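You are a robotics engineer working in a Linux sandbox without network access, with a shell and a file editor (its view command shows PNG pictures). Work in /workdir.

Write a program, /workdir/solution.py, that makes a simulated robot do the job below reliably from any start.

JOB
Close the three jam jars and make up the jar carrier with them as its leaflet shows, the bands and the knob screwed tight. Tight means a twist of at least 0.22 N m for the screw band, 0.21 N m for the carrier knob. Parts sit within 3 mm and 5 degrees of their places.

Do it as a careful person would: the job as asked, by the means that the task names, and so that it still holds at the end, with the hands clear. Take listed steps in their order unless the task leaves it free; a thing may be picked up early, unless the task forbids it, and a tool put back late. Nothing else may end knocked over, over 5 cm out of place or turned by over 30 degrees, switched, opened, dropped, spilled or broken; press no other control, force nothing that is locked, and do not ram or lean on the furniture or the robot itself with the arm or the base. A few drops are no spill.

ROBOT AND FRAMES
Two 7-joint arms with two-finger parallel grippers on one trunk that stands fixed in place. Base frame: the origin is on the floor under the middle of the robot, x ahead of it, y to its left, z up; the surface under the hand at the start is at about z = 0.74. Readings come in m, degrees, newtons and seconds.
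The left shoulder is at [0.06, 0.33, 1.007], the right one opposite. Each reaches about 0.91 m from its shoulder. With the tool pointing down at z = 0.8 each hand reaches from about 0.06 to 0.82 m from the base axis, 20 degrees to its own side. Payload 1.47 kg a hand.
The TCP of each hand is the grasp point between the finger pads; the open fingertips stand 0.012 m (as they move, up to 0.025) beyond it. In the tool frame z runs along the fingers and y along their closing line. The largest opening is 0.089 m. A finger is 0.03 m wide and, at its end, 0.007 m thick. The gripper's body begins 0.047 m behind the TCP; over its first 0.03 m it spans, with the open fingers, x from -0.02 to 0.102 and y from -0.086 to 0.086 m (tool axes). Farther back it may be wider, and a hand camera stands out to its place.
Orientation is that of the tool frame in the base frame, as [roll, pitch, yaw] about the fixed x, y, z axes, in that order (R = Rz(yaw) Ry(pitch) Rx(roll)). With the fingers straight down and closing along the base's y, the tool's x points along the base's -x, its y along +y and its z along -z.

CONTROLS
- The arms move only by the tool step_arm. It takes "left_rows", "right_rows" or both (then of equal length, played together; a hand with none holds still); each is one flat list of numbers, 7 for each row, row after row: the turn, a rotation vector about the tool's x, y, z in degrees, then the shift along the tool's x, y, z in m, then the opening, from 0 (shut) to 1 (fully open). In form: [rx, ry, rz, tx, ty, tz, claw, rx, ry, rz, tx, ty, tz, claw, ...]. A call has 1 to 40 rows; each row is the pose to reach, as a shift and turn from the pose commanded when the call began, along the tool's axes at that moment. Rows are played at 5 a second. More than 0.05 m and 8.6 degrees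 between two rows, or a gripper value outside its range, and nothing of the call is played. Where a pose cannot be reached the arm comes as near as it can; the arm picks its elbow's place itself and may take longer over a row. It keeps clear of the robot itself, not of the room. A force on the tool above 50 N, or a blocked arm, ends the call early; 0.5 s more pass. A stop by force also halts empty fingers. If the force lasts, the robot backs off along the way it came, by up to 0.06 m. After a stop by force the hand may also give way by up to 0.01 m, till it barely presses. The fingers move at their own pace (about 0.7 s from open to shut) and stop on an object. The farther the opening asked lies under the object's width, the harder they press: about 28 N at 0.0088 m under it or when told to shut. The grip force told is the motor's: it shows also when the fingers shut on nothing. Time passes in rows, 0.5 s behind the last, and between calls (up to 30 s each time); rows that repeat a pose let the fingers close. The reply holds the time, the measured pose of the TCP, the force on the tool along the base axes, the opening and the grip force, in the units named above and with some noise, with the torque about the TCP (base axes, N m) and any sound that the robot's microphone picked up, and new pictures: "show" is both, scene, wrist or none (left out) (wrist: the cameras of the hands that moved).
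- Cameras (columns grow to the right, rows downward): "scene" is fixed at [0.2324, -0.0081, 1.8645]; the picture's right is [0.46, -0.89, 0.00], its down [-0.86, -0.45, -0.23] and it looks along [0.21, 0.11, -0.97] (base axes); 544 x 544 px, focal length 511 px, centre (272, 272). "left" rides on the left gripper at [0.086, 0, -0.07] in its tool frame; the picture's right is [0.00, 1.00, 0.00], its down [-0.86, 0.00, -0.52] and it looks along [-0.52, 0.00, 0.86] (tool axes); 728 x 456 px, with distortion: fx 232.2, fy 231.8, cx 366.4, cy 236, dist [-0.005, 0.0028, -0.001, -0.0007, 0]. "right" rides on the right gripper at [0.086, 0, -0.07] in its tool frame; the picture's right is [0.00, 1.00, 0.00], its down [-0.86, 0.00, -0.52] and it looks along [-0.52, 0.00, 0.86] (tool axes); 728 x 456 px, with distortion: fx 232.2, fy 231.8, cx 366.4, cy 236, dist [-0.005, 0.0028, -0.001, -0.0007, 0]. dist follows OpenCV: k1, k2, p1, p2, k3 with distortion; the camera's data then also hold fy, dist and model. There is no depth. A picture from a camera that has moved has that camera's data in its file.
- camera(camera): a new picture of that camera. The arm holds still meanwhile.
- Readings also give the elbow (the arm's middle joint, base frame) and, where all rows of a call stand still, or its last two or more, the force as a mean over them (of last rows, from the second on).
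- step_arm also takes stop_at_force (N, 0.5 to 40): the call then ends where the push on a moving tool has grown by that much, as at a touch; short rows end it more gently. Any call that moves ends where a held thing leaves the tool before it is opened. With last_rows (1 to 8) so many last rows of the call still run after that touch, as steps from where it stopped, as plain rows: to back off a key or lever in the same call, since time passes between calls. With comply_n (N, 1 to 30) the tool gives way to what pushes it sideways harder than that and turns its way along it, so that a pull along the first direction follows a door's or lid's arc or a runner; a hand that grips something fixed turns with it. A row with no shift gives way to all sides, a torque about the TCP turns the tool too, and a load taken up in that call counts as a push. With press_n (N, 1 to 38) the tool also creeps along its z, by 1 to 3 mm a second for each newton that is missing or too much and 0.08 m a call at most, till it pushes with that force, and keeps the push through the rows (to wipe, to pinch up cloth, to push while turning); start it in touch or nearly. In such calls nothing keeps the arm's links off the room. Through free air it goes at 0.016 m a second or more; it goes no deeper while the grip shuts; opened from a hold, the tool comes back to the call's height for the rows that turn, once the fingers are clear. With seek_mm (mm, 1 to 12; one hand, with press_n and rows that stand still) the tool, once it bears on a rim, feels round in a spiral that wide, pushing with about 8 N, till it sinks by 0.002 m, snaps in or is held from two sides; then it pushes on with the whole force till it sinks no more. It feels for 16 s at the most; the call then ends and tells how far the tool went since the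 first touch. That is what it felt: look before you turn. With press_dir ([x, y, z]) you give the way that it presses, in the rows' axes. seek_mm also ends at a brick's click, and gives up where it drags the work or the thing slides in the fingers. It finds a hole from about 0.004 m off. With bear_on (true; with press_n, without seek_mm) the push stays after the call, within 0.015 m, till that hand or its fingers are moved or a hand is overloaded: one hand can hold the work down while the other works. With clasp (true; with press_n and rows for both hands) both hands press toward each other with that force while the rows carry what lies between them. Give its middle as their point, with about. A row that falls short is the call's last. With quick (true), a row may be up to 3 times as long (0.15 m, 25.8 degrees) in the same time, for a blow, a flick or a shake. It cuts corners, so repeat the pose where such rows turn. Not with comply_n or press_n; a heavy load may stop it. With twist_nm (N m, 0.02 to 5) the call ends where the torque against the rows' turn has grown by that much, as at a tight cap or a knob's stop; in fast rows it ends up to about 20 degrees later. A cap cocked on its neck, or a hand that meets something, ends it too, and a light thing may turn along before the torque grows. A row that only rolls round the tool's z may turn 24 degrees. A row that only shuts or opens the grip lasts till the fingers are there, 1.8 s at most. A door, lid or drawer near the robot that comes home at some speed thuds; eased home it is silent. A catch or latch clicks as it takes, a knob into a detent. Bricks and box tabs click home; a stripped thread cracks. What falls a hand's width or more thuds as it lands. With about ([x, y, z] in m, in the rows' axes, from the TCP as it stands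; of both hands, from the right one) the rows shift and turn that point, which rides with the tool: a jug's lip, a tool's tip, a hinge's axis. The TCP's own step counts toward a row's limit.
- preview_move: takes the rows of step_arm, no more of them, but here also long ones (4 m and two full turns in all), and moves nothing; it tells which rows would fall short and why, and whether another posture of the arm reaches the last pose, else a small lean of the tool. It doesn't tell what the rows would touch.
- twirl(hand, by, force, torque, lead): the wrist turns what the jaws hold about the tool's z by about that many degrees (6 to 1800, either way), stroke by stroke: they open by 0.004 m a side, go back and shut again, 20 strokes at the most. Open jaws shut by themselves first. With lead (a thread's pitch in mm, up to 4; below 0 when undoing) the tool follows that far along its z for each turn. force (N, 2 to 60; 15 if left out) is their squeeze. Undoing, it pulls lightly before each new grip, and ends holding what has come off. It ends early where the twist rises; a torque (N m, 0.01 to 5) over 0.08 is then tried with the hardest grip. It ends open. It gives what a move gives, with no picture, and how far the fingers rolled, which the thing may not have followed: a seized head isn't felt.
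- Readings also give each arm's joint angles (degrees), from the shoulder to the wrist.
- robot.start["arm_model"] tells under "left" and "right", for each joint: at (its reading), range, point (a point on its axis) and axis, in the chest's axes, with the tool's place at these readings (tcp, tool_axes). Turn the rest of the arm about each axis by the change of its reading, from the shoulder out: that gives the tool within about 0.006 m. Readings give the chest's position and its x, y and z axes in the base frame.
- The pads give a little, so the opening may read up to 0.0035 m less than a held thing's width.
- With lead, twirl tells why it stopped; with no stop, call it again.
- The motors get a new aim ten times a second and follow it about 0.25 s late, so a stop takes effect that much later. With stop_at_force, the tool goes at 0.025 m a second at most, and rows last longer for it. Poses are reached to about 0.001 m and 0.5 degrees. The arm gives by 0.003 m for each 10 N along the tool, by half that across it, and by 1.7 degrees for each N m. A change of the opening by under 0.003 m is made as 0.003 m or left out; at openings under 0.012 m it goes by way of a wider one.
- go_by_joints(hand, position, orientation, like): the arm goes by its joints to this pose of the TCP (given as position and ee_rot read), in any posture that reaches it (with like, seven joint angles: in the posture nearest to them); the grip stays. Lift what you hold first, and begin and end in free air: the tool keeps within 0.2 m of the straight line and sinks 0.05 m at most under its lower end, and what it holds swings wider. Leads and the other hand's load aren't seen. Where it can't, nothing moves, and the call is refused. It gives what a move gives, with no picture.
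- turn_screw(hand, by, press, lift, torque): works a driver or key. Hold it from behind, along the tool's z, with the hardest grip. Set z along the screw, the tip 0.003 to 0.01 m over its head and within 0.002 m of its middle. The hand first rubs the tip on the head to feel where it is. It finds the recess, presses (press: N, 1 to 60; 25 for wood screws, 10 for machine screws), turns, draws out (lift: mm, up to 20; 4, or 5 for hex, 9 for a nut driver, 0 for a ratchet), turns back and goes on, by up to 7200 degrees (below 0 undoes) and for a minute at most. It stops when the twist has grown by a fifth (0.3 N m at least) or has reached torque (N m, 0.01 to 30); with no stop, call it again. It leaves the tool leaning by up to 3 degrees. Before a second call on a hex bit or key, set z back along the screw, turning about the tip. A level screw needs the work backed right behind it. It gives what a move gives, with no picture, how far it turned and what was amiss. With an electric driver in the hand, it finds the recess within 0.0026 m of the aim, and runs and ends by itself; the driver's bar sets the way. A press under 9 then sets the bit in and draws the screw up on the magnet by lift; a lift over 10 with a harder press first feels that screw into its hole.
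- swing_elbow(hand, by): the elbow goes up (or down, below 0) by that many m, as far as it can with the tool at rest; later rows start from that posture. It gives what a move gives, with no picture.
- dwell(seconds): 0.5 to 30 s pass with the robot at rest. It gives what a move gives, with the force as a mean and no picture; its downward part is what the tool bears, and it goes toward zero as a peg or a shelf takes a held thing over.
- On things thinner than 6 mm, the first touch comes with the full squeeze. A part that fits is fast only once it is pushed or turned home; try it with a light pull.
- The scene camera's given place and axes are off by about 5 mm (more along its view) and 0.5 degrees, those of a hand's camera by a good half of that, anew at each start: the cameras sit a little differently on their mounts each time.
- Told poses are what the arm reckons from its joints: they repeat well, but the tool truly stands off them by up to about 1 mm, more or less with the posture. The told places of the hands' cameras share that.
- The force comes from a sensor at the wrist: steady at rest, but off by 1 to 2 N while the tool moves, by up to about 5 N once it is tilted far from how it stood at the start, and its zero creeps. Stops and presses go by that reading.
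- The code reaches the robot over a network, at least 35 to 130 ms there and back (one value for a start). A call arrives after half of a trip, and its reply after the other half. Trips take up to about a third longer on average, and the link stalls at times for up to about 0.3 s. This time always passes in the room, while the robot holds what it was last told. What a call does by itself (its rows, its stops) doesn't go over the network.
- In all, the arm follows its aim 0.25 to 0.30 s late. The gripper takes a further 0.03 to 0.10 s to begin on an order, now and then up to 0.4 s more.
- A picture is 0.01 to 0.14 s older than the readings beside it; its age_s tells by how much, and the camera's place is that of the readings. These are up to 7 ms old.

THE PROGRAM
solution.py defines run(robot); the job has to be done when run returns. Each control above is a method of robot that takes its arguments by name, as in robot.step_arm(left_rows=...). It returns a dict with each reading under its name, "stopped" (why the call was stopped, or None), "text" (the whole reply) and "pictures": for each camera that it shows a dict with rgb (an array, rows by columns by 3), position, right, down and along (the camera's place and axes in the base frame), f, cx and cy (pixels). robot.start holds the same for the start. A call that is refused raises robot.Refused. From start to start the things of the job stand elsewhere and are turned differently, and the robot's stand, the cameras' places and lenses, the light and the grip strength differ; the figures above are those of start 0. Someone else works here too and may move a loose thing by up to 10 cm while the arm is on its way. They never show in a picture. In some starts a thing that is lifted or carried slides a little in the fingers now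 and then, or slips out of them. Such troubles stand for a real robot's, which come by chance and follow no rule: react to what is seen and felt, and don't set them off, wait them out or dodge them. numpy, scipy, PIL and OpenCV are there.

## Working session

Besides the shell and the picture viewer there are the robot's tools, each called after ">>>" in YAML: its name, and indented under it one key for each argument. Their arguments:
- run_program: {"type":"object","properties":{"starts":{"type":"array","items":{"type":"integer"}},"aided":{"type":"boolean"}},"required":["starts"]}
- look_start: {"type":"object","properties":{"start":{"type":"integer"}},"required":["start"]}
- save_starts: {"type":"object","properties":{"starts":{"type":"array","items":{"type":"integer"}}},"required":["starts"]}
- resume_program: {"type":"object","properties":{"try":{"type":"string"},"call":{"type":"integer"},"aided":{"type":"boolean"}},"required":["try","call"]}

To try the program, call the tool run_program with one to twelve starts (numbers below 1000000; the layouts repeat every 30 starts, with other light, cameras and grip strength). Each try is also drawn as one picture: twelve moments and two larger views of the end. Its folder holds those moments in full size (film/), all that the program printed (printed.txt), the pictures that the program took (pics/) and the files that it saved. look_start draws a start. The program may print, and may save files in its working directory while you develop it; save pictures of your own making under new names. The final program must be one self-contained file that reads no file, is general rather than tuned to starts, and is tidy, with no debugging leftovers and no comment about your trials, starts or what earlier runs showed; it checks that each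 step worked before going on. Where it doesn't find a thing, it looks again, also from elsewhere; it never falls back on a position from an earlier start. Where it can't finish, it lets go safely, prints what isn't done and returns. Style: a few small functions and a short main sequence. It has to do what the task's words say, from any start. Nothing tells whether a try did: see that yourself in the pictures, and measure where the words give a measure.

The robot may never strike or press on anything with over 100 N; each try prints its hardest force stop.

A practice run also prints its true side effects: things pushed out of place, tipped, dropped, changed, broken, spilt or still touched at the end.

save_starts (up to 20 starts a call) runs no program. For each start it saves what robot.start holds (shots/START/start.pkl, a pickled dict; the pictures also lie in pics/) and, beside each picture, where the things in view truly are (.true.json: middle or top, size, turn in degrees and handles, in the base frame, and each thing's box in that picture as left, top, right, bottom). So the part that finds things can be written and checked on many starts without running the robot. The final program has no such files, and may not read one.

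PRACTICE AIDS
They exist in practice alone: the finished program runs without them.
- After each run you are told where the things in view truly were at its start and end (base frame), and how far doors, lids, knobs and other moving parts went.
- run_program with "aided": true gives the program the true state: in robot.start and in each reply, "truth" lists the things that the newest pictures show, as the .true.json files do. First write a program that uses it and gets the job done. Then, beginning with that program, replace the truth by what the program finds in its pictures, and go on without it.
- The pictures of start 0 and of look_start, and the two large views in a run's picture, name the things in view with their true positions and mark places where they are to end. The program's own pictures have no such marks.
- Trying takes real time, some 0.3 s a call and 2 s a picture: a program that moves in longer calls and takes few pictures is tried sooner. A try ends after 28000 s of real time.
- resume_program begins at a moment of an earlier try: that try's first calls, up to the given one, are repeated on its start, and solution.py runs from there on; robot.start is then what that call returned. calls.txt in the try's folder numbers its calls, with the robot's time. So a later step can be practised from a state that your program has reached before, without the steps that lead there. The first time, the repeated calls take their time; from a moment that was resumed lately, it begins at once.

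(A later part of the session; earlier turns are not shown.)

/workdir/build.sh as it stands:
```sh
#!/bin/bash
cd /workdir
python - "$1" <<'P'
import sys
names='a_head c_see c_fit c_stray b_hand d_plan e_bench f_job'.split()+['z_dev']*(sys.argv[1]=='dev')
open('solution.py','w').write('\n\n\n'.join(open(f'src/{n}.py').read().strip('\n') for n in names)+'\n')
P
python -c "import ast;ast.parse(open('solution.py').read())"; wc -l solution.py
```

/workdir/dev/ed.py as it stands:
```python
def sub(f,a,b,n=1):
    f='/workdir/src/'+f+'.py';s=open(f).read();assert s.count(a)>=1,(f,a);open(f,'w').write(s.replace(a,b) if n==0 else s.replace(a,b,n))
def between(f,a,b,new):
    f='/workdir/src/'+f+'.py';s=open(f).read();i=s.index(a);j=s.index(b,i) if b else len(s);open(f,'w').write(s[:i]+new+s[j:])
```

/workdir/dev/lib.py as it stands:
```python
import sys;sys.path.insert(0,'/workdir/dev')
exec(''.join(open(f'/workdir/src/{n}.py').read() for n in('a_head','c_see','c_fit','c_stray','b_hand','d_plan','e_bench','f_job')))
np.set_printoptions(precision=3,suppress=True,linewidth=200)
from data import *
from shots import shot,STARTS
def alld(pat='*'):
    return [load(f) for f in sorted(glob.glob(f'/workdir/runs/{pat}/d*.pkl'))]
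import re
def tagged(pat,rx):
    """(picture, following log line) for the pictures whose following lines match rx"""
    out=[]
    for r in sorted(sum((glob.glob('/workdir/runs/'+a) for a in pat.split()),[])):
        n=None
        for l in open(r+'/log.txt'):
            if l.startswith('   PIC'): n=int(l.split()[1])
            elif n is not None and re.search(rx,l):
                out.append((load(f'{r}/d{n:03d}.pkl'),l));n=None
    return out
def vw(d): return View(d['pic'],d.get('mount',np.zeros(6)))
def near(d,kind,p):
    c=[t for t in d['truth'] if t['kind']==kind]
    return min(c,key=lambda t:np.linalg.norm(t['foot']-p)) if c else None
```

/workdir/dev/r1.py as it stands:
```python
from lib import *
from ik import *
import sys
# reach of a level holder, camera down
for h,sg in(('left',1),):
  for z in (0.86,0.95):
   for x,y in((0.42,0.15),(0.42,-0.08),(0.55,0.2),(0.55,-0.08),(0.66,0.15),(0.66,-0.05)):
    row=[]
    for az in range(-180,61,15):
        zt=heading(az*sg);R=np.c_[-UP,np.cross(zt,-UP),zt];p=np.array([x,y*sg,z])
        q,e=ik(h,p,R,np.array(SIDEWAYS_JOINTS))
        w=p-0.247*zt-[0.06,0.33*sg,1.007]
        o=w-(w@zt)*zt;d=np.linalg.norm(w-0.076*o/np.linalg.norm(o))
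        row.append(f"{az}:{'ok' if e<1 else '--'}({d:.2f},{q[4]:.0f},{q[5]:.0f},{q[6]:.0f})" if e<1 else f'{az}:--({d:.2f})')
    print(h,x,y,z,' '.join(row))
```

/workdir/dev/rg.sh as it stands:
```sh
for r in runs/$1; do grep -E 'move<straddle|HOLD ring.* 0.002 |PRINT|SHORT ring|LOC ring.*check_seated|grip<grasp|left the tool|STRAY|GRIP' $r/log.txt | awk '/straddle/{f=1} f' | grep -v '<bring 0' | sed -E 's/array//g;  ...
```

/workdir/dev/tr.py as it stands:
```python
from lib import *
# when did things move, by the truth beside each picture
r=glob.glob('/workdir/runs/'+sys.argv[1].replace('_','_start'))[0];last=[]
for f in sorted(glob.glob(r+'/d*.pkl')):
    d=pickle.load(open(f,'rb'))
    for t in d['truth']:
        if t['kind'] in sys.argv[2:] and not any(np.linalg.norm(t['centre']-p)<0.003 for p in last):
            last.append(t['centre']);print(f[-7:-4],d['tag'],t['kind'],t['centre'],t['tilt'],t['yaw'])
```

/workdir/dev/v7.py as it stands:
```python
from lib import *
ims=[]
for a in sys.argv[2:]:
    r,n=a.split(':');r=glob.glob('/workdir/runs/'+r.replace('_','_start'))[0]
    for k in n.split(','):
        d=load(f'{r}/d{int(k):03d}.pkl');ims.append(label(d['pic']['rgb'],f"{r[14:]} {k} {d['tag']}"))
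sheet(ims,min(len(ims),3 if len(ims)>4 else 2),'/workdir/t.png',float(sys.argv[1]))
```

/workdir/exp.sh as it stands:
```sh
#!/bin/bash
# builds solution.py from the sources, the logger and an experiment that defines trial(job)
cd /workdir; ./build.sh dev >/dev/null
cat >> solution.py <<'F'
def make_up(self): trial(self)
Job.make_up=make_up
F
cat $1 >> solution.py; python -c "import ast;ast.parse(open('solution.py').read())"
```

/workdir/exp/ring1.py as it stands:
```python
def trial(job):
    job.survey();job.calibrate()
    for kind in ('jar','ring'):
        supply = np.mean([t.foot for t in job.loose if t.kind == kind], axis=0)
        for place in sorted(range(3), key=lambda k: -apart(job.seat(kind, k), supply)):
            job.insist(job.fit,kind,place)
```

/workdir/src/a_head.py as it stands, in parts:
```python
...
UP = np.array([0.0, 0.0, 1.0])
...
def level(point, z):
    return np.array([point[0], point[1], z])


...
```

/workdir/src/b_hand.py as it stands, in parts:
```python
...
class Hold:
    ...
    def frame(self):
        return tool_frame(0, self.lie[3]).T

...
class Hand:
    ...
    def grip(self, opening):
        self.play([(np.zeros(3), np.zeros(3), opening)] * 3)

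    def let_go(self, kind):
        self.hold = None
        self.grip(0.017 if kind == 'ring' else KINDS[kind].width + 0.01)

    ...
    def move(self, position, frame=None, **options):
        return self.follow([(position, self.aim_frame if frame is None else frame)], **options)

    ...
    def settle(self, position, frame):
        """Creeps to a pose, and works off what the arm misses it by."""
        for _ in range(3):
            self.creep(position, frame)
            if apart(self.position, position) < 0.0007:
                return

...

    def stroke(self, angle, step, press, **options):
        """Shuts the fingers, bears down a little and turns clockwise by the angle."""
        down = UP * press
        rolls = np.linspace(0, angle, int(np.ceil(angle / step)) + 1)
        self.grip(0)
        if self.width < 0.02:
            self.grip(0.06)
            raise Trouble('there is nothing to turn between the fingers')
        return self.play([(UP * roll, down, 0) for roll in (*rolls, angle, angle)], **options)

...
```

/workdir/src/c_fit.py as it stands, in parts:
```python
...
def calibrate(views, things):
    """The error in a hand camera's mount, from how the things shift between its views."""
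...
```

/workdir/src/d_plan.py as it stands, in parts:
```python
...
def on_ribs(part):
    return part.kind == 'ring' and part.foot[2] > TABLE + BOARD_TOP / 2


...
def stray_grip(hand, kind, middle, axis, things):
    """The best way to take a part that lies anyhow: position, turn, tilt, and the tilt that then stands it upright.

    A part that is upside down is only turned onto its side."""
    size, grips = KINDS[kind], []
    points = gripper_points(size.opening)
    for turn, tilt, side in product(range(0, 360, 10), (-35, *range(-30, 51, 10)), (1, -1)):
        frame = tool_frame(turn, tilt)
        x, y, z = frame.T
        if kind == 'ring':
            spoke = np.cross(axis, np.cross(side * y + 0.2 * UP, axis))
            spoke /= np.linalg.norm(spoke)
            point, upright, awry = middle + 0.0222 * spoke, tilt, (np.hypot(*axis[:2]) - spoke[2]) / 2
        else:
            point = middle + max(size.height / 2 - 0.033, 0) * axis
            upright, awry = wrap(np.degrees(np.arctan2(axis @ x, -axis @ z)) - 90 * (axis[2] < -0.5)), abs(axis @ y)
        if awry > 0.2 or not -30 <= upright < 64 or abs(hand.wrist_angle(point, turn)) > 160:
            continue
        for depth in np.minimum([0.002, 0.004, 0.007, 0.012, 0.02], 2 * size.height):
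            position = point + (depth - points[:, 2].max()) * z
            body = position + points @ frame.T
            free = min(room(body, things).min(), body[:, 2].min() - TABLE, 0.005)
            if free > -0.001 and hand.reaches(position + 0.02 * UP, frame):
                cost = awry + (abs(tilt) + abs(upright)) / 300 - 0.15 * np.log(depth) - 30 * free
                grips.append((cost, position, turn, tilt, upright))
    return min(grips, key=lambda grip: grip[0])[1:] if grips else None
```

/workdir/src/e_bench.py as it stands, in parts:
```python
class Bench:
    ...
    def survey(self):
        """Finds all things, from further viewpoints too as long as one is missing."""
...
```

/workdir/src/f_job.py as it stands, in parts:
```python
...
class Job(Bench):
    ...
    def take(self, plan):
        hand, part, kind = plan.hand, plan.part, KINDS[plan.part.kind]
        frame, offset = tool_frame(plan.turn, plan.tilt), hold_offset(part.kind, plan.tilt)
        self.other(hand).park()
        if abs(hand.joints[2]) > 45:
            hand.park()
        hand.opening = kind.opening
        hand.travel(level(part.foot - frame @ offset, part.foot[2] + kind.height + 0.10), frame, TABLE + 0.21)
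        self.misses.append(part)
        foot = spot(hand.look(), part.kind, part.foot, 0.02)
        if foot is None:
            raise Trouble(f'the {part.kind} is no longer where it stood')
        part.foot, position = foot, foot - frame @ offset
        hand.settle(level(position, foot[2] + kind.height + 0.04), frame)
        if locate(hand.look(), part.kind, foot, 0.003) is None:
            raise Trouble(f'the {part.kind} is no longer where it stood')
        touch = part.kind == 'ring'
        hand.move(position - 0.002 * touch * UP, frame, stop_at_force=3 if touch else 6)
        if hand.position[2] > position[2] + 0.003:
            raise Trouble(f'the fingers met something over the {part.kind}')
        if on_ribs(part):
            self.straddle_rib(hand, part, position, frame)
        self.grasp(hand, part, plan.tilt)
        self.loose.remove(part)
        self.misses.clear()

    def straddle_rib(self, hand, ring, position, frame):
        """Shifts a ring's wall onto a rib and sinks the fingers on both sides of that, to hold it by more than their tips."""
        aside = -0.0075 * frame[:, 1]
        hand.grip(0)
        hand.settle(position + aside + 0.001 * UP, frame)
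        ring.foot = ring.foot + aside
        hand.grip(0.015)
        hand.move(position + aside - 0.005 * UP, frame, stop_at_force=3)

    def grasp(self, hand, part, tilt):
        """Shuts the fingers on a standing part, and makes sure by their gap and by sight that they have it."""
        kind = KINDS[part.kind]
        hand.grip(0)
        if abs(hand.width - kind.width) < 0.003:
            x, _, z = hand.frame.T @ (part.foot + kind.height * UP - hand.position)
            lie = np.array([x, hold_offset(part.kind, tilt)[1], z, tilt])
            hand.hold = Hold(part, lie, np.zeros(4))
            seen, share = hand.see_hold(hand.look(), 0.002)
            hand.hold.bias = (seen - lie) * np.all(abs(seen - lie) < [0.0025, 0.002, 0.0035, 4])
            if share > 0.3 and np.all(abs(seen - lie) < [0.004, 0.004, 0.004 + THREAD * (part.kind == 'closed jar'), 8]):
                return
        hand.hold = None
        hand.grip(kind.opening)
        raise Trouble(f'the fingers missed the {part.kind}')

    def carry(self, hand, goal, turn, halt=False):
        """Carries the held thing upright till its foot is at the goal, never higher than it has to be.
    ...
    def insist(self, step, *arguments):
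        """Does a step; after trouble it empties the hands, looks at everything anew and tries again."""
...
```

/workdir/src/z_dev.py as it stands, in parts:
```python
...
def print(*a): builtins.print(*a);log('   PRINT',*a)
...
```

>>> run_program:
  starts: [126]
  aided: true

```text
start 126: the program ran to its end; ended at 120 s after 93 calls; force stops 0; side effects: none; picture: runs/043_start126/film.png
truly, at the start (base frame, m): jar carrier middle [0.502, 0.133, 0.813], turned 88.0 degrees; glass-top jar middle [0.735, 0.117, 0.782], turned -122.0 degrees; sealing ring middle [0.465, -0.063, 0.756], turned -98.0 degrees; glass disc lid middle [0.637, -0.178, 0.746], turned -98.0 degrees; glass-top jar middle [0.551, 0.32, 0.782], turned 89.0 degrees; sealing ring middle [0.454, -0.144, 0.756], turned -98.0 degrees; glass disc lid middle [0.7, -0.104, 0.746], turned -102.0 degrees; glass-top jar middle [0.66, 0.315, 0.782], turned 138.0 degrees; sealing ring middle [0.443, -0.225, 0.756], turned -98.0 degrees; glass disc lid middle [0.575, -0.287, 0.746], turned 71.0 degrees; wooden sleeve middle [0.584, -0.005, 0.77], turned -138.0 degrees; screw band middle [0.674, 0.224, 0.753], turned 10.0 degrees; screw band middle [0.485, 0.42, 0.753], turned 148.0 degrees; screw band middle [0.813, 0.433, 0.753], turned 121.0 degrees; carrier knob middle [0.756, 0.017, 0.755], turned -77.0 degrees; ribbed drying board middle [0.454, -0.144, 0.747], turned -98.0 degrees
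truly, at the end (base frame, m): jar carrier middle [0.502, 0.133, 0.813], turned 88.0 degrees; glass-top jar middle [0.735, 0.117, 0.782], turned -122.0 degrees; sealing ring middle [0.465, -0.063, 0.756], turned -98.0 degrees; glass disc lid middle [0.637, -0.178, 0.746], turned -98.0 degrees; glass-top jar middle [0.551, 0.32, 0.782], turned 89.0 degrees; sealing ring middle [0.454, -0.144, 0.756], turned -98.0 degrees; glass disc lid middle [0.7, -0.104, 0.746], turned -102.0 degrees; glass-top jar middle [0.66, 0.315, 0.782], turned 138.0 degrees; sealing ring middle [0.443, -0.225, 0.756], turned -98.0 degrees; glass disc lid middle [0.575, -0.287, 0.746], turned 71.0 degrees; wooden sleeve middle [0.584, -0.005, 0.77], turned -138.0 degrees; screw band middle [0.674, 0.224, 0.753], turned 10.0 degrees; screw band middle [0.485, 0.42, 0.753], turned 148.0 degrees; screw band middle [0.813, 0.433, 0.753], turned 121.0 degrees; carrier knob middle [0.756, 0.017, 0.755], turned -77.0 degrees
0.0125 0.0128 4.7:-0.2 6.3:-0.2 6.8:-0.2 8.3:5.9 8.4:5.8 9.7:6.1 10.5:5.4 11.9:6.1 13.4:0.5 13.6:-0.1 15.3:-0.3 15.5:-0.3 17.2:-0.5
0.015 0.0156 5.3:-0.3 6.2:-0.1 7.0:0.5 8.0:2.1 9.3:6.1 9.9:6.1 11.2:6.5 11.9:5.6 12.7:6.0 14.2:5.5 14.8:-0.3 15.6:-0.3 17.6:-0.4
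The carrier is made up; the bands and the knob are tight.
```

```bash
cd /workdir && PYTHONPATH=dev python - <<'E'
from ed import *
between('f_job','''    def straddle_rib(self''','''    def grasp(self''','')
sub('f_job','self.straddle_rib(hand, part, position, frame)','hand.straddle_rib(position, frame)')
sub('b_hand','''    def stroke(self, angle''','''    def straddle_rib(self, position, frame):
        """Nudges a ring's wall onto a rib, where the fingers sink on both sides and hold it by more than their tips."""
        self.grip(0.016)
        for aside in (0.008, 0.0105, 0.0055):
            above = position - aside * frame[:, 1] + 0.001 * UP
            self.move(level(self.position, above[2]), frame)
            self.settle(above, frame)
            if not self.move(above - 0.006 * UP, frame, stop_at_force=3):
                return

    def stroke(self, angle''')
E
./exp.sh exp/ring1.py
```

```text
(no output)
```

>>> run_program:
  starts: [126,103,60,66,72,105]
  aided: true

```text
start 126: the program ran to its end; ended at 352 s after 167 calls; force stops 0; side effects: none; picture: runs/044_start126/film.png
truly, at the start (base frame, m): jar carrier middle [0.502, 0.133, 0.813], turned 88.0 degrees; glass-top jar middle [0.735, 0.117, 0.782], turned -122.0 degrees; sealing ring middle [0.465, -0.063, 0.756], turned -98.0 degrees; glass disc lid middle [0.637, -0.178, 0.746], turned -98.0 degrees; glass-top jar middle [0.551, 0.32, 0.782], turned 89.0 degrees; sealing ring middle [0.454, -0.144, 0.756], turned -98.0 degrees; glass disc lid middle [0.7, -0.104, 0.746], turned -102.0 degrees; glass-top jar middle [0.66, 0.315, 0.782], turned 138.0 degrees; sealing ring middle [0.443, -0.225, 0.756], turned -98.0 degrees; glass disc lid middle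 [0.575, -0.287, 0.746], turned 71.0 degrees; wooden sleeve middle [0.584, -0.005, 0.77], turned -138.0 degrees; screw band middle [0.674, 0.224, 0.753], turned 10.0 degrees; screw band middle [0.485, 0.42, 0.753], turned 148.0 degrees; screw band middle [0.813, 0.433, 0.753], turned 121.0 degrees; carrier knob middle [0.756, 0.017, 0.755], turned -77.0 degrees; ribbed drying board middle [0.454, -0.144, 0.747], turned -98.0 degrees
truly, at the end (base frame, m): jar carrier middle [0.502, 0.133, 0.813], turned 88.0 degrees; glass-top jar middle [0.565, 0.129, 0.79], turned -102.0 degrees; sealing ring middle [0.565, 0.129, 0.824], turned -29.0 degrees; glass disc lid middle [0.637, -0.178, 0.746], turned -98.0 degrees; glass-top jar middle [0.47, 0.08, 0.79], turned -31.0 degrees; sealing ring middle [0.469, 0.081, 0.824], turned -40.0 degrees; glass disc lid middle [0.7, -0.104, 0.746], turned -102.0 degrees; glass-top jar middle [0.474, 0.189, 0.79], turned -113.0 degrees; sealing ring middle [0.475, 0.188, 0.824], turned -116.0 degrees; glass disc lid middle [0.575, -0.287, 0.746], turned 71.0 degrees; wooden sleeve middle [0.584, -0.005, 0.77], turned -138.0 degrees; screw band middle [0.674, 0.224, 0.753], turned 10.0 degrees; screw band middle [0.485, 0.42, 0.753], turned 148.0 degrees; screw band middle [0.813, 0.433, 0.753], turned 121.0 degrees; carrier knob middle [0.756, 0.017, 0.755], turned -77.0 degrees
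The carrier is made up; the bands and the knob are tight.

start 103: the program ran to its end; ended at 358 s after 172 calls; force stops 0; side effects: none; picture: runs/044_start103/film.png
truly, at the start (base frame, m): jar carrier middle [0.615, 0.094, 0.813], turned 178.0 degrees; glass-top jar middle [0.446, 0.149, 0.782], turned -95.0 degrees; sealing ring middle [0.512, -0.107, 0.756], turned -93.0 degrees; glass disc lid middle [0.708, -0.075, 0.746], turned -44.0 degrees; glass-top jar middle [0.505, 0.345, 0.782], turned 180.0 degrees; sealing ring middle [0.508, -0.189, 0.756], turned -93.0 degrees; glass disc lid middle [0.763, -0.293, 0.746], turned -65.0 degrees; glass-top jar middle [0.642, 0.341, 0.782], turned 167.0 degrees; sealing ring middle [0.503, -0.271, 0.756], turned -93.0 degrees; glass disc lid middle [0.738, -0.187, 0.746], turned -46.0 degrees; wooden sleeve middle [0.465, -0.369, 0.77], turned 175.0 degrees; screw band middle [0.589, 0.252, 0.753], turned 84.0 degrees; screw band middle [0.369, 0.359, 0.753], turned -160.0 degrees; screw band middle [0.478, 0.522, 0.753], turned -176.0 degrees; carrier knob middle [0.611, -0.089, 0.755], turned -88.0 degrees; ribbed drying board middle [0.508, -0.189, 0.747], turned -93.0 degrees
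truly, at the end (base frame, m): jar carrier middle [0.615, 0.094, 0.813], turned 178.0 degrees; glass-top jar middle [0.669, 0.061, 0.79], turned -95.0 degrees; sealing ring middle [0.618, 0.155, 0.824], turned 43.0 degrees; glass disc lid middle [0.708, -0.075, 0.746], turned -44.0 degrees; glass-top jar middle [0.561, 0.066, 0.79], turned 30.0 degrees; sealing ring middle [0.669, 0.062, 0.824], turned -20.0 degrees; glass disc lid middle [0.763, -0.293, 0.746], turned -65.0 degrees; glass-top jar middle [0.619, 0.156, 0.79], turned -102.0 degrees; sealing ring middle [0.561, 0.065, 0.824], turned -180.0 degrees; glass disc lid middle [0.738, -0.187, 0.746], turned -46.0 degrees; wooden sleeve middle [0.465, -0.369, 0.77], turned 175.0 degrees; screw band middle [0.589, 0.252, 0.753], turned 84.0 degrees; screw band middle [0.369, 0.359, 0.753], turned -160.0 degrees; screw band middle [0.478, 0.522, 0.753], turned -176.0 degrees; carrier knob middle [0.611, -0.089, 0.755], turned -88.0 degrees
The carrier is made up; the bands and the knob are tight.

start 60: the program ran to its end; ended at 350 s after 166 calls; force stops 0; side effects: none; picture: runs/044_start60/film.png
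truly, at the start (base frame, m): jar carrier middle [0.5, 0.09, 0.813], turned -90.0 degrees; glass-top jar middle [0.508, 0.4, 0.782], turned -78.0 degrees; sealing ring middle [0.486, -0.15, 0.756], turned -74.0 degrees; glass disc lid middle [0.65, 0.142, 0.746], turned 21.0 degrees; glass-top jar middle [0.523, 0.245, 0.782], turned 69.0 degrees; sealing ring middle [0.508, -0.229, 0.756], turned -74.0 degrees; glass disc lid middle [0.335, 0.083, 0.746], turned 23.0 degrees; glass-top jar middle [0.352, 0.518, 0.782], turned 145.0 degrees; sealing ring middle [0.53, -0.308, 0.756], turned -74.0 degrees; glass disc lid middle [0.68, -0.134, 0.746], turned 153.0 degrees; wooden sleeve middle [0.711, -0.265, 0.77], turned 14.0 degrees; screw band middle [0.63, 0.279, 0.753], turned -92.0 degrees; screw band middle [0.339, 0.17, 0.753], turned -157.0 degrees; screw band middle [0.405, 0.266, 0.753], turned -57.0 degrees; carrier knob middle [0.315, -0.12, 0.755], turned -16.0 degrees; ribbed drying board middle [0.508, -0.229, 0.747], turned -74.0 degrees
truly, at the end (base frame, m): jar carrier middle [0.5, 0.09, 0.813], turned -90.0 degrees; glass-top jar middle [0.439, 0.09, 0.79], turned 93.0 degrees; sealing ring middle [0.533, 0.144, 0.824], turned 30.0 degrees; glass disc lid middle [0.65, 0.142, 0.746], turned 21.0 degrees; glass-top jar middle [0.532, 0.143, 0.79], turned 140.0 degrees; sealing ring middle [0.439, 0.09, 0.824], turned -25.0 degrees; glass disc lid middle [0.335, 0.083, 0.746], turned 23.0 degrees; glass-top jar middle [0.531, 0.037, 0.79], turned 59.0 degrees; sealing ring middle [0.531, 0.037, 0.824], turned 40.0 degrees; glass disc lid middle [0.68, -0.134, 0.746], turned 153.0 degrees; wooden sleeve middle [0.711, -0.265, 0.77], turned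 14.0 degrees; screw band middle [0.63, 0.279, 0.753], turned -92.0 degrees; screw band middle [0.339, 0.17, 0.753], turned -157.0 degrees; screw band middle [0.405, 0.266, 0.753], turned -57.0 degrees; carrier knob middle [0.315, -0.12, 0.755], turned -16.0 degrees
The carrier is made up; the bands and the knob are tight.

start 66: the program ran to its end; ended at 361 s after 172 calls; force stops 0; side effects: none; picture: runs/044_start66/film.png
truly, at the start (base frame, m): jar carrier middle [0.502, 0.133, 0.813], turned 88.0 degrees; glass-top jar middle [0.735, 0.117, 0.782], turned -122.0 degrees; sealing ring middle [0.465, -0.063, 0.756], turned -98.0 degrees; glass disc lid middle [0.637, -0.178, 0.746], turned -98.0 degrees; glass-top jar middle [0.551, 0.321, 0.782], turned 89.0 degrees; sealing ring middle [0.454, -0.144, 0.756], turned -98.0 degrees; glass disc lid middle [0.7, -0.104, 0.746], turned -102.0 degrees; glass-top jar middle [0.66, 0.315, 0.782], turned 138.0 degrees; sealing ring middle [0.443, -0.225, 0.756], turned -98.0 degrees; glass disc lid middle [0.575, -0.287, 0.746], turned 71.0 degrees; wooden sleeve middle [0.584, -0.005, 0.77], turned -138.0 degrees; screw band middle [0.674, 0.224, 0.753], turned 10.0 degrees; screw band middle [0.485, 0.42, 0.753], turned 148.0 degrees; screw band middle [0.813, 0.434, 0.753], turned 121.0 degrees; carrier knob middle [0.756, 0.017, 0.755], turned -77.0 degrees; ribbed drying board middle [0.454, -0.144, 0.747], turned -98.0 degrees
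truly, at the end (base frame, m): jar carrier middle [0.557, 0.117, 0.813], turned 94.0 degrees; glass-top jar middle [0.62, 0.122, 0.79], turned -102.0 degrees; sealing ring middle [0.62, 0.122, 0.824], turned -9.0 degrees; glass disc lid middle [0.637, -0.178, 0.746], turned -98.0 degrees; glass-top jar middle [0.53, 0.061, 0.79], turned -32.0 degrees; sealing ring middle [0.53, 0.061, 0.824], turned -152.0 degrees; glass disc lid middle [0.7, -0.104, 0.746], turned -102.0 degrees; glass-top jar middle [0.523, 0.168, 0.79], turned -113.0 degrees; sealing ring middle [0.523, 0.168, 0.824], turned -92.0 degrees; glass disc lid middle [0.575, -0.287, 0.746], turned 71.0 degrees; wooden sleeve middle [0.584, -0.005, 0.77], turned -138.0 degrees; screw band middle [0.674, 0.224, 0.753], turned 10.0 degrees; screw band middle [0.485, 0.42, 0.753], turned 148.0 degrees; screw band middle [0.813, 0.434, 0.753], turned 121.0 degrees; carrier knob middle [0.756, 0.017, 0.755], turned -77.0 degrees
The carrier is made up; the bands and the knob are tight.

start 72: the program ran to its end; ended at 639 s after 297 calls; force stops 0; side effects: none; picture: runs/044_start72/film.png
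truly, at the start (base frame, m): jar carrier middle [0.507, 0.11, 0.813], turned 11.0 degrees; glass-top jar middle [0.491, 0.325, 0.782], turned 63.0 degrees; sealing ring middle [0.433, -0.096, 0.756], turned -79.0 degrees; glass disc lid middle [0.842, -0.201, 0.746], turned -120.0 degrees; glass-top jar middle [0.698, 0.211, 0.782], turned -150.0 degrees; sealing ring middle [0.448, -0.177, 0.756], turned -79.0 degrees; glass disc lid middle [0.68, 0.121, 0.746], turned -85.0 degrees; glass-top jar middle [0.411, 0.504, 0.782], turned 69.0 degrees; sealing ring middle [0.463, -0.257, 0.756], turned -79.0 degrees; glass disc lid middle [0.691, -0.193, 0.746], turned 52.0 degrees; wooden sleeve middle [0.576, -0.084, 0.77], turned -122.0 degrees; screw band middle [0.581, 0.299, 0.753], turned -2.0 degrees; screw band middle [0.592, 0.578, 0.753], turned 51.0 degrees; screw band middle [0.737, 0.446, 0.753], turned 140.0 degrees; carrier knob middle [0.531, -0.346, 0.755], turned -28.0 degrees; ribbed drying board middle [0.448, -0.177, 0.747], turned -79.0 degrees
truly, at the end (base frame, m): jar carrier middle [0.507, 0.11, 0.813], turned 11.0 degrees; glass-top jar middle [0.449, 0.129, 0.79], turned -122.0 degrees; sealing ring middle [0.554, 0.151, 0.824], turned 146.0 degrees; glass disc lid middle [0.842, -0.201, 0.746], turned -120.0 degrees; glass-top jar middle [0.554, 0.151, 0.79], turned -100.0 degrees; sealing ring middle [0.45, 0.13, 0.824], turned -43.0 degrees; glass disc lid middle [0.68, 0.121, 0.746], turned -85.0 degrees; glass-top jar middle [0.519, 0.05, 0.79], turned -42.0 degrees; sealing ring middle [0.519, 0.05, 0.824], turned -168.0 degrees; glass disc lid middle [0.691, -0.193, 0.746], turned 52.0 degrees; wooden sleeve middle [0.576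, -0.084, 0.77], turned -122.0 degrees; screw band middle [0.581, 0.299, 0.753], turned -2.0 degrees; screw band middle [0.592, 0.578, 0.753], turned 51.0 degrees; screw band middle [0.737, 0.446, 0.753], turned 140.0 degrees; carrier knob middle [0.531, -0.346, 0.755], turned -28.0 degrees
Looking again: the fingers missed the ring
Looking again: the fingers missed the ring
The carrier is made up; the bands and the knob are tight.

start 105: the program ran to its end; ended at 413 s after 201 calls; force stops 0; side effects: none; picture: runs/044_start105/film.png
truly, at the start (base frame, m): jar carrier middle [0.458, -0.014, 0.813], turned 98.0 degrees; glass-top jar middle [0.645, 0.356, 0.782], turned -15.0 degrees; sealing ring middle [0.425, -0.193, 0.756], turned -103.0 degrees; glass disc lid middle [0.729, -0.175, 0.746], turned 158.0 degrees; glass-top jar middle [0.395, 0.264, 0.782], turned 133.0 degrees; sealing ring middle [0.406, -0.273, 0.756], turned -103.0 degrees; glass disc lid middle [0.615, -0.228, 0.746], turned 39.0 degrees; glass-top jar middle [0.631, 0.256, 0.782], turned 59.0 degrees; sealing ring middle [0.387, -0.352, 0.756], turned -103.0 degrees; glass disc lid middle [0.711, -0.396, 0.746], turned -162.0 degrees; wooden sleeve middle [0.68, 0.164, 0.77], turned 159.0 degrees; screw band middle [0.541, 0.161, 0.753], turned 85.0 degrees; screw band middle [0.634, 0.097, 0.753], turned 84.0 degrees; screw band middle [0.527, 0.303, 0.753], turned 10.0 degrees; carrier knob middle [0.672, -0.096, 0.755], turned 125.0 degrees; ribbed drying board middle [0.406, -0.273, 0.747], turned -103.0 degrees
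truly, at the end (base frame, m): jar carrier middle [0.458, -0.014, 0.813], turned 98.0 degrees; glass-top jar middle [0.52, -0.006, 0.79], turned -46.0 degrees; sealing ring middle [0.435, -0.071, 0.824], turned 31.0 degrees; glass disc lid middle [0.729, -0.175, 0.746], turned 158.0 degrees; glass-top jar middle [0.434, -0.071, 0.79], turned 34.0 degrees; sealing ring middle [0.421, 0.035, 0.824], turned -108.0 degrees; glass disc lid middle [0.615, -0.228, 0.746], turned 39.0 degrees; glass-top jar middle [0.421, 0.035, 0.79], turned -141.0 degrees; sealing ring middle [0.52, -0.006, 0.824], turned -153.0 degrees; glass disc lid middle [0.711, -0.396, 0.746], turned -162.0 degrees; wooden sleeve middle [0.68, 0.164, 0.77], turned 159.0 degrees; screw band middle [0.541, 0.161, 0.753], turned 85.0 degrees; screw band middle [0.634, 0.097, 0.753], turned 84.0 degrees; screw band middle [0.527, 0.303, 0.753], turned 10.0 degrees; carrier knob middle [0.672, -0.096, 0.755], turned 125.0 degrees
Looking again: the jar slipped out of the fingers
The carrier is made up; the bands and the knob are tight.
```

```bash
cd /workdir && bash dev/rg.sh '044*' | grep -E 'move<sr|put_on 0|PRINT Look|^$|check_seated' | sed -E 's/ HOLD ring review_hold<put_on 0.002/H/; s/.*check_seated.*ERR/   S/; s/move<sr<take \[[^,]*,[^,]*,//; s/F \[.*w / /' | tr '\n' '|' | sed 's/||/\n/g' | cut -c1-900; bash dev/rg.sh '044_start72' | grep -B5 -A1 'missed'; grep -B3 'missed' runs/044_start72/log.txt | grep PIC
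```

```text
218.5 l  0.7797]   0.0158 |222.2 l  0.7739]   0.0158 |H [ 0.1 0.5 -0.8 -0.3] share 0.86 TRUE (([0.1, 0.6, 0.4]), 0)|   S [0.4 0.1 0. ] 0|267.6 l  0.7802]   0.0155 |270.1 l  0.7768]   0.0155 STOP|271.2 l  0.78]   0.0155 |273.6 l  0.779]   0.0155 STOP|274.9 l  0.7799]   0.0155 |278.5 l  0.774]   0.0155 |H [ 0.6 0. -0.4 0.5] share 0.85 TRUE (([-0.5, -0. , -0.3]), 0)|   S [ 0.4 -0.3 0. ] 0|324.6 r  0.7802]   0.0158 |327.1 r  0.7739]   0.0158 |H [ 0.3 -0.3 -0.1 -0.1] share 0.86 TRUE (([ 0.1, -0.8, -0.4]), 1)|   S [-0.3 0.3 0. ] 0
287.5 r  0.7804]   0.0158 |290.1 r  0.7745]   0.0158 |H [-0. -0.4 -0.3 0.2] share 0.85 TRUE (([ 0.5, 0.6, -0.6]), 0)|   S [0. 0.8 0. ] 0|331.1 r  0.78]   0.0166 |333.6 r  0.7735]   0.0166 |H [ 0.4 -0.4 0.2 -0. ] share 0.79 TRUE (([ 0.1, -0.2, 0.5]), 0)|   S [-0.1 0.5 0. ] 0|381.6 r  0.78]   0.0155 |384.0 r  0.7742]   0.0155 |H [ 0. -0.3 0.1 0.3] share 0.81 TRUE (([-0.9, 0.1, 0. ]), 0)|   S [-0.5 -0.1 0. ] 0
225.0 r  0.7803]   0.0156 |227.5 r  0.774]   0.0156 |H [-0. 0.1 0.4 0.1] share 0.86 TRUE (([-0. , 0.3, -0.4]), 0)|   S [-1. 0.4 0. ] 0|275.4 l  0.7802]   0.016 |277.9 l  0.7737]   0.016 |H [0.4 0.2 0.1 0. ] share 0.82 TRUE (([-0.1, 0.6, 0.3]), 0)|   S [0.3 1.4 0. ] 0|320.9 l  0.7798]   0.0156 |323.4 l  0.7738]   0.0156 |H [ 0.5 0.4 -0.2 -0.4] share 0.90 TRUE (([-0.1, 1.1, 0.3]), 0)|   S [0.3 0.1 0. ] 0
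221.6 l  0.7799]   0.0163 |224.2 l  0.7741]   0.0163 |H [ 0.1 0.3 -0.4 -0.1] share 0.82 TRUE (([-0.6, -0.8, -0.1]), 0)|   S [ 0. -1.1 0. ] 0|268.5 l  0.7797]   0.0156 |271.1 l  0.7739]   0.0156 |H [ 0.7 -0.1 -0.4 0.1] share 0.88 TRUE (([-0.1, -0.2, -0.9]), 0)|   S [ 0.2 -0.1 0. ] 0|317.7 r  0.7801]   0.016 |320.3 r  0.7743]   0.016 |H [-0.1 -0.1 -0.1 -0.1] share 0.85 TRUE (([ 0.2, -0.1, 0.1]), 0)|   S [-0.1 1. 0. ] 0
224.6 r  0.7794]   0.016 |227.2 r  0.7743]   0.016 |H [-0.4 -0. 0. 0.7] share 0.75 TRUE (([-0.1, -0. , 0.3]), 0)|   S [-0.3 -0.1 0. ] 0|275.7 l  0.7802]   0.016 |279.5 l  0.7745]   0.016 |H [ 0. 0.1 -0.1 0. ] share 0.58 TRUE (([-0.5, 0.5, -0.2]), 0)|   S [0.5 0.8 0. ] 0|328.5 r  0.7801]   0.0156 |331.1 r  0.7734]   0.0156 |H [ 0.3 0.4 -1. 0.1] share 0.68 TRUE (([-0.3, 0.4, -0.1]), 0)|   S [-0.1 0.2 0. ] 0
224.7 l  0.7792]   0.016 |228.3 l  0.7791]   0.016 STOP|229.6 l  0.7801]   0.016 |231.8 l  0.78]   0.016 STOP|233.0 l  0.7801]   0.016 |235.4 l  0.7775]   0.016 STOP| PRINT Looking again: the fingers missed the ring|288.0 l  0.7806]   0.0156 |292.9 l  0.7785]   0.0156 STOP|294.1 l  0.7795]   0.0156 |296.4 l  0.7784]   0.0156 STOP|297.7 l  0.7796]   0.0156 |300.0 l  0.7785]   0.0156 STOP| PRINT Looking again: the fingers missed the ring|H [-0.3 -0.1 -0. -0.1] share 0.79 TRUE (([-0.3, -0.2, 0.1]), 0)|   S [ 0. -0.8 0. ] 0|554.7 l  0.7803]   0.0156 |557.3 l  0.7742]   0.0156 |H [ 0.2 -0.4 0.1 0.1] share 0.89 TRUE (([-1.2, -0.1, 1.5]), 0)|   S [-0.7 -0.2 0. ] 0|604.6 r  0.7801]   0.016 |607.3 r  0.7743]   0.016 |H [-0. -0.3 -0.3 0.8] share 0.78 TRUE (([ 1.1, -0.2, -0.2]), 0)|   S [-0.3 0.2 0. ] 0
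231.8 l move<sr<take [0.4235, -0.0976, 0.78]  F [-0.3, -0.1, -0.3] T 0.0 w 0.016 STOP
233.0 l move<sr<take [0.4235, -0.0976, 0.7801]  F [-0.4, -0.3, 0.0] T 0.0 w 0.016 
235.4 l move<sr<take [0.4191, -0.0991, 0.7775]  F [-0.3, -0.1, 0.6] T 0.0 w 0.016 STOP
236.8 l grip<grasp<take [0.4189, -0.0994, 0.778]  F [-0.3, -0.1, 1.8] T 0.0 w 0.0 
238.4 l grip<grasp<take [0.4188, -0.0997, 0.778]  F [-0.5, 0.1, 2.8] T 0.01 w 0.022 
 PRINT Looking again: the fingers missed the ring
288.0 l move<sr<take [0.4179, -0.0986, 0.7806]  F [-0.3, -0.6, 0.2] T 0.0 w 0.0156 
--
296.4 l move<sr<take [0.4269, -0.0978, 0.7784]  F [-0.2, -0.3, 0.7] T 0.0 w 0.0156 STOP
297.7 l move<sr<take [0.4269, -0.0978, 0.7796]  F [-0.2, -0.5, 0.0] T 0.0 w 0.0156 
300.0 l move<sr<take [0.4224, -0.0982, 0.7785]  F [-0.3, -0.8, 0.4] T 0.0 w 0.0156 STOP
301.4 l grip<grasp<take [0.4224, -0.0982, 0.7785]  F [-0.1, -0.4, -0.1] T 0.0 w 0.0 
303.1 l grip<grasp<take [0.4224, -0.0982, 0.7785]  F [0.0, -0.4, 0.0] T 0.0 w 0.022 
 PRINT Looking again: the fingers missed the ring
 STRAY ring near [ 0.43 -0.1 0.75] fit [ 0.4358 -0.0974 0.7589] [0. 0. 1.] tilt 0 misfit 0.00 TRUE (([ 0.8, -0.4, 2.9]), 0)
```

```bash
cd /workdir && awk '/PLAN ring/{f=1} f' runs/044_start72/log.txt | head -26 | sed -E 's/array//g; s/ +/ /g; s/straddle_rib/sr/; s/stopped in.*STOP.*/STOP/' | cut -c1-150; cd dev; python tr.py 044_72 ring | head -12; python v7.py 1.0 044_72:34,35
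```

```text
 PLAN ring [0.5541 0.1508 0.832 ] ('left', ([ 0.428, -0.09 , 0.754]), 0, np.int64(280))
207.5 l move<travel<take [0.5545, 0.1508, 0.9499] [-179.9, 0.1, 40.2] F [-0.4, -0.2, 0.1] T -0.01 w 0.022 q 11 62 
211.7 l move<travel<take [0.4093, -0.0935, 0.9495] [-179.8, 0.0, -80.0] F [0.0, 0.3, 0.1] T 0.0 w 0.022 q 32 -22 
216.4 l move<creep<travel [0.4092, -0.0936, 0.8583] [-179.8, 0.0, -79.9] F [-0.2, -0.1, 0.0] T 0.0 w 0.022 q 30 -19 
 PIC 34 take<fit
 LOC ring spot<take<fit [ 0.432 -0.0963 0.754 ] share 0.93 moved [-0.2 -0.5] ERR [-1. -0.3 -0. ] 0
220.0 l move<creep<settle [0.4127, -0.0997, 0.7981] [-179.8, 0.0, -79.9] F [-0.2, -0.1, 0.2] T 0.0 w 0.022 q 27 -16 
 PIC 35 take<fit
 LOC ring take<fit<insist [ 0.4323 -0.0964 0.754 ] share 0.85 moved [ 0.3 -0.1] ERR [-0.7 -0.4 -0. ] 0
222.0 l move<take<fit [0.4136, -0.1002, 0.7781] [-179.9, 0.0, -79.9] F [-0.5, -0.1, 0.3] T 0.0 w 0.022 q 26 -15 STOP
223.4 l grip<sr<take [0.4136, -0.1001, 0.7782] [-179.9, 0.0, -79.9] F [-0.3, 0.0, 0.4] T 0.0 w 0.016 q 26 -15 
224.7 l move<sr<take [0.4134, -0.0999, 0.7792] [-179.9, 0.0, -79.9] F [-0.3, -0.1, -0.1] T 0.0 w 0.016 q 26 -16 
226.0 l move<creep<settle [0.4213, -0.0975, 0.7796] [-179.9, 0.0, -79.9] F [-0.2, 0.0, 0.1] T 0.0 w 0.016 q 26 -16 
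227.3 l move<creep<settle [0.4212, -0.0976, 0.7797] [-179.9, 0.0, -79.9] F [-0.2, 0.0, 0.0] T 0.0 w 0.016 q 26 -16 
228.3 l move<sr<take [0.4216, -0.0976, 0.7791] [-179.9, 0.0, -79.9] F [-0.3, 0.0, 0.3] T 0.0 w 0.016 q 26 -16 STOP
229.6 l move<sr<take [0.4215, -0.0978, 0.7801] [-179.9, 0.0, -79.9] F [-0.2, -0.1, 0.1] T 0.0 w 0.016 q 26 -16 
230.8 l move<creep<settle [0.4235, -0.0975, 0.7802] [-179.9, 0.0, -79.9] F [-0.2, 0.0, 0.3] T 0.0 w 0.016 q 26 -17 
231.8 l move<sr<take [0.4235, -0.0976, 0.78] [-179.9, 0.0, -79.9] F [-0.3, -0.1, -0.3] T 0.0 w 0.016 q 26 -17 STOP
233.0 l move<sr<take [0.4235, -0.0976, 0.7801] [-179.9, 0.0, -79.9] F [-0.4, -0.3, 0.0] T 0.0 w 0.016 q 26 -17 
234.3 l move<creep<settle [0.419, -0.099, 0.78] [-179.9, 0.0, -79.9] F [-0.1, 0.1, 0.0] T 0.0 w 0.016 q 26 -16 
235.4 l move<sr<take [0.4191, -0.0991, 0.7775] [-179.9, 0.0, -79.9] F [-0.3, -0.1, 0.6] T 0.0 w 0.016 q 26 -16 STOP
236.8 l grip<grasp<take [0.4189, -0.0994, 0.778] [-179.9, 0.0, -79.9] F [-0.3, -0.1, 1.8] T 0.0 w 0.0 q 26 -16 
238.4 l grip<grasp<take [0.4188, -0.0997, 0.778] [-179.8, 0.0, -80.0] F [-0.5, 0.1, 2.8] T 0.01 w 0.022 q 26 -16 
 PRINT Looking again: the fingers missed the ring
240.7 l move<travel<survey [0.4182, -0.0992, 0.9902] [-179.9, 0.0, -80.0] F [-0.3, -0.1, -0.1] T 0.0 w 0.0887 q 32 -23 
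244.5 l move<travel<survey [0.3797, 0.4503, 1.0791] [180.0, -20.1, 0.1] F [-0.2, 0.0, 0.0] T 0.0 w 0.0887 q -10 -20 
000 survey<trial ring [ 0.433 -0.096  0.756] 0 -79.0
000 survey<trial ring [ 0.448 -0.177  0.756] 0 -79.0
000 survey<trial ring [ 0.463 -0.257  0.756] 0 -79.0
036 survey<insist ring [ 0.436 -0.097  0.756] 0 -85.0
036 survey<insist ring [ 0.456 -0.177  0.756] 0 -82.0
036 survey<insist ring [ 0.467 -0.258  0.756] 0 -82.0
063 survey<rescue ring [ 0.601 -0.446  0.742] 0 95.0
073 bring<put_on ring [0.631 0.032 0.763] 0 134.0
074 put_on<fit ring [0.554 0.151 0.889] 0 146.0
075 check_seated<fit ring [0.554 0.151 0.824] 0 146.0
078 grasp<take ring [ 0.464 -0.176  0.756] 0 -80.0
079 bring<put_on ring [0.405 0.016 0.774] 0 -69.0
```

View /workdir/t.png

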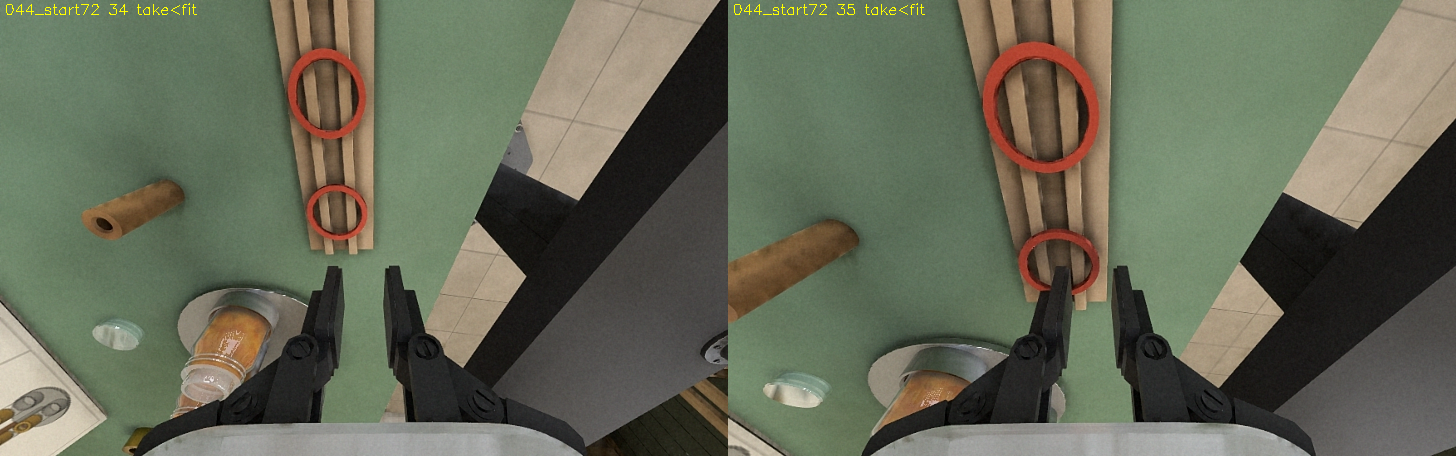

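```bash
cd /workdir && PYTHONPATH=dev python - <<'E'
from ed import *
between('b_hand','''    def straddle_rib(self''','''    def stroke(self, angle''','''    def straddle_rib(self, position, frame):
        """Shifts a ring's wall onto a rib, where the fingers sink on both sides and hold it by more than their tips."""
        height = self.position[2] + 0.001
        for aside in (0.008, 0.0055, 0.0105):
            above = level(position - aside * frame[:, 1], height)
            self.grip(0)
            self.settle(above, frame)
            self.grip(0.016)
            self.move(above - 0.006 * UP, frame, stop_at_force=3)
            if self.position[2] < height - 0.003:
                return

''')
E
grep -c 'def stroke' src/b_hand.py; ./build.sh dev; cd dev; cat p6.py | head -30; grep -B1 -A3 'STRAY' ../runs/040_start126/log.txt | grep -E 'STRAY|GRIP' | tail -12 | cut -c1-140; grep STOCK ../runs/040_start126/log.txt | tail -3 | head -1 | cut -c1-700
```

```text
1
1455 solution.py
from p4 import *
src=open('/workdir/src/c_see.py').read();src=src[src.index('def find'):].replace('        best[np.linalg','        things[-1].score=best[k]\n        best[np.linalg')
exec(src)
seen=collections.Counter()
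for r,D,T in surveys(sys.argv[1:]):
    seen[r]+=1
    if seen[r]>2: continue
    V=[vw(load(f)) for f in D]
    car=[t for t in T if t['kind']=='carrier'][0]
    F=find(V,'carrier')
    B=find(V,'board',yaws=range(0,180,4)) if seen[r]==1 else []
    Lf=find(V,'leaflet',yaws=range(-21,22,3)) if seen[r]==1 else []
    bt=[t for t in T if t['kind']=='band']
    print(r,len(V),[(round(x.score,2),round(apart(x.foot,car['foot']),3)) for x in F[:2]],'board',[round(x.score,2) for x in B[:1]],'leaf',[round(x.score,2) for x in Lf[:1]],
     'band',[(round(x.score,2),min(apart(x.foot,t['foot']) for t in bt)<0.012) for x in find(V,'band')],'cj',[(round(x.score,2),min(apart(x.foot,t['foot']) for t in bt)<0.012) for x in find(V,'closed jar')])
   STRAY ring near [0.8  0.03 0.75] fit [0.7982 0.0257 0.7434] [0.02 0.05 1.  ] tilt 3 misfit 0.04 TRUE (array([2.2, 1.7, 1.4]), 0)
   GRIP left None
   GRIP right None
   STRAY ring near [0.8  0.03 0.75] fit [0.7985 0.0255 0.7429] [0.01 0.06 1.  ] tilt 4 misfit 0.04 TRUE (array([2.5, 1.5, 0.9]), 0)
   GRIP left None
   GRIP right None
   STRAY ring near [0.8  0.03 0.75] fit [0.7982 0.0249 0.7422] [0.06 0.11 0.99] tilt 7 misfit 0.04 TRUE (array([2.2, 0.9, 0.2]), 0)
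   GRIP left None
   GRIP right None
   STRAY ring near [0.8  0.03 0.75] fit [0.7976 0.0255 0.7432] [0.06 0.11 0.99] tilt 7 misfit 0.04 TRUE (array([1.6, 1.5, 1.2]), 0)
   GRIP left (array([0.7826, 0.0075, 0.7677]), 340, 20, 20)
   GRIP right None
   STOCK False [('carrier', [0.502, 0.133, 0.74], np.float64(-2.783652998263828)), ('leaflet', [0.828, 0.106, 0.74], 3), ('board', [0.46, -0.142, 0.74], 84), ('lid', [0.7, -0.102, 0.74], 0), ('lid', [0.636, -0.178, 0.74], 0), ('lid', [0.576, -0.286, 0.74], 0), ('band', [0.672, 0.222, 0.74], 0), ('band', [0.484, 0.422, 0.74], 0), ('band', [0.812, 0.434, 0.74], 0), ('sleeve', [0.584, -0.006, 0.74], 0), ('knob', [0.756, 0.018, 0.74], 0)]
```

```bash
cd /workdir && PYTHONPATH=dev python - <<'E'
from ed import *
sub('d_plan','''            point, upright, awry = middle + 0.0222 * spoke, tilt, (np.hypot(*axis[:2]) - spoke[2]) / 2
''','''            point = middle + 0.0222 * spoke + 0.0135 * np.sign(tilt) * x
            upright, awry = tilt, (np.hypot(*axis[:2]) - spoke[2]) / 2
''')
E
cat exp/setup.py > exp/r1.py; cat >> exp/r1.py <<'E'
def trial(job):
    job.survey();job.calibrate()
    for at in ([0.82,-0.13,0.75],[0.83,-0.33,0.752]):
        plan=job.plan('ring',np.array([0.6,-0.3,0.9]),[],True)
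        job.take(plan);h=plan.hand;LAST['old']=[t.foot for t in job.loose]
        job.carry(h,np.array(at),0)
        h.let_go('ring');h.grip(0.025);h.move(h.position+0.05*UP)
        job.survey()
        far=[t for t in job.loose if t.kind=='ring' and not on_ribs(t)];print(far)
        job.misses+=2*far;job.survey()
        job.insist(again,job,'ring',np.array([0.6,-0.3,0.9]))
E
./exp.sh exp/r1.py
```

```text
(no output)
```

>>> run_program:
  starts: [126]
  aided: true

```text
start 126: the program ran to its end; ended at 645 s after 277 calls; force stops 0; side effects: none; picture: runs/045_start126/film.png
truly, at the start (base frame, m): jar carrier middle [0.502, 0.133, 0.813], turned 88.0 degrees; glass-top jar middle [0.735, 0.117, 0.782], turned -122.0 degrees; sealing ring middle [0.465, -0.063, 0.756], turned -98.0 degrees; glass disc lid middle [0.637, -0.178, 0.746], turned -98.0 degrees; glass-top jar middle [0.551, 0.32, 0.782], turned 89.0 degrees; sealing ring middle [0.454, -0.144, 0.756], turned -98.0 degrees; glass disc lid middle [0.7, -0.104, 0.746], turned -102.0 degrees; glass-top jar middle [0.66, 0.315, 0.782], turned 138.0 degrees; sealing ring middle [0.443, -0.225, 0.756], turned -98.0 degrees; glass disc lid middle [0.575, -0.287, 0.746], turned 71.0 degrees; wooden sleeve middle [0.584, -0.005, 0.77], turned -138.0 degrees; screw band middle [0.674, 0.224, 0.753], turned 10.0 degrees; screw band middle [0.485, 0.42, 0.753], turned 148.0 degrees; screw band middle [0.813, 0.433, 0.753], turned 121.0 degrees; carrier knob middle [0.756, 0.017, 0.755], turned -77.0 degrees; ribbed drying board middle [0.454, -0.144, 0.747], turned -98.0 degrees
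truly, at the end (base frame, m): jar carrier middle [0.502, 0.133, 0.813], turned 88.0 degrees; glass-top jar middle [0.735, 0.117, 0.782], turned -122.0 degrees; sealing ring middle [0.466, -0.063, 0.756], turned -97.0 degrees; glass disc lid middle [0.637, -0.178, 0.746], turned -98.0 degrees; glass-top jar middle [0.551, 0.32, 0.782], turned 89.0 degrees; sealing ring middle [0.456, -0.144, 0.756], turned -97.0 degrees; glass disc lid middle [0.7, -0.104, 0.746], turned -102.0 degrees; glass-top jar middle [0.66, 0.315, 0.782], turned 138.0 degrees; sealing ring middle [0.5, -0.39, 0.742], turned 138.0 degrees; glass disc lid middle [0.575, -0.287, 0.746], turned 71.0 degrees; wooden sleeve middle [0.584, -0.005, 0.77], turned -138.0 degrees; screw band middle [0.674, 0.224, 0.753], turned 10.0 degrees; screw band middle [0.485, 0.42, 0.753], turned 148.0 degrees; screw band middle [0.813, 0.433, 0.753], turned 121.0 degrees; carrier knob middle [0.756, 0.017, 0.755], turned -77.0 degrees
[Thing(kind='ring', foot=array([ 0.824, -0.134,  0.74 ]), yaw=0)]
Looking again: the ring slipped out of the fingers
took it
[Thing(kind='ring', foot=array([ 0.84 , -0.334,  0.74 ]), yaw=0)]
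took it
The carrier is made up; the bands and the knob are tight.
```

```bash
cd /workdir && ./build.sh dev; rm -f runs/02[0-7]*/d[0-9]*.pkl
```

```text
1456 solution.py
```

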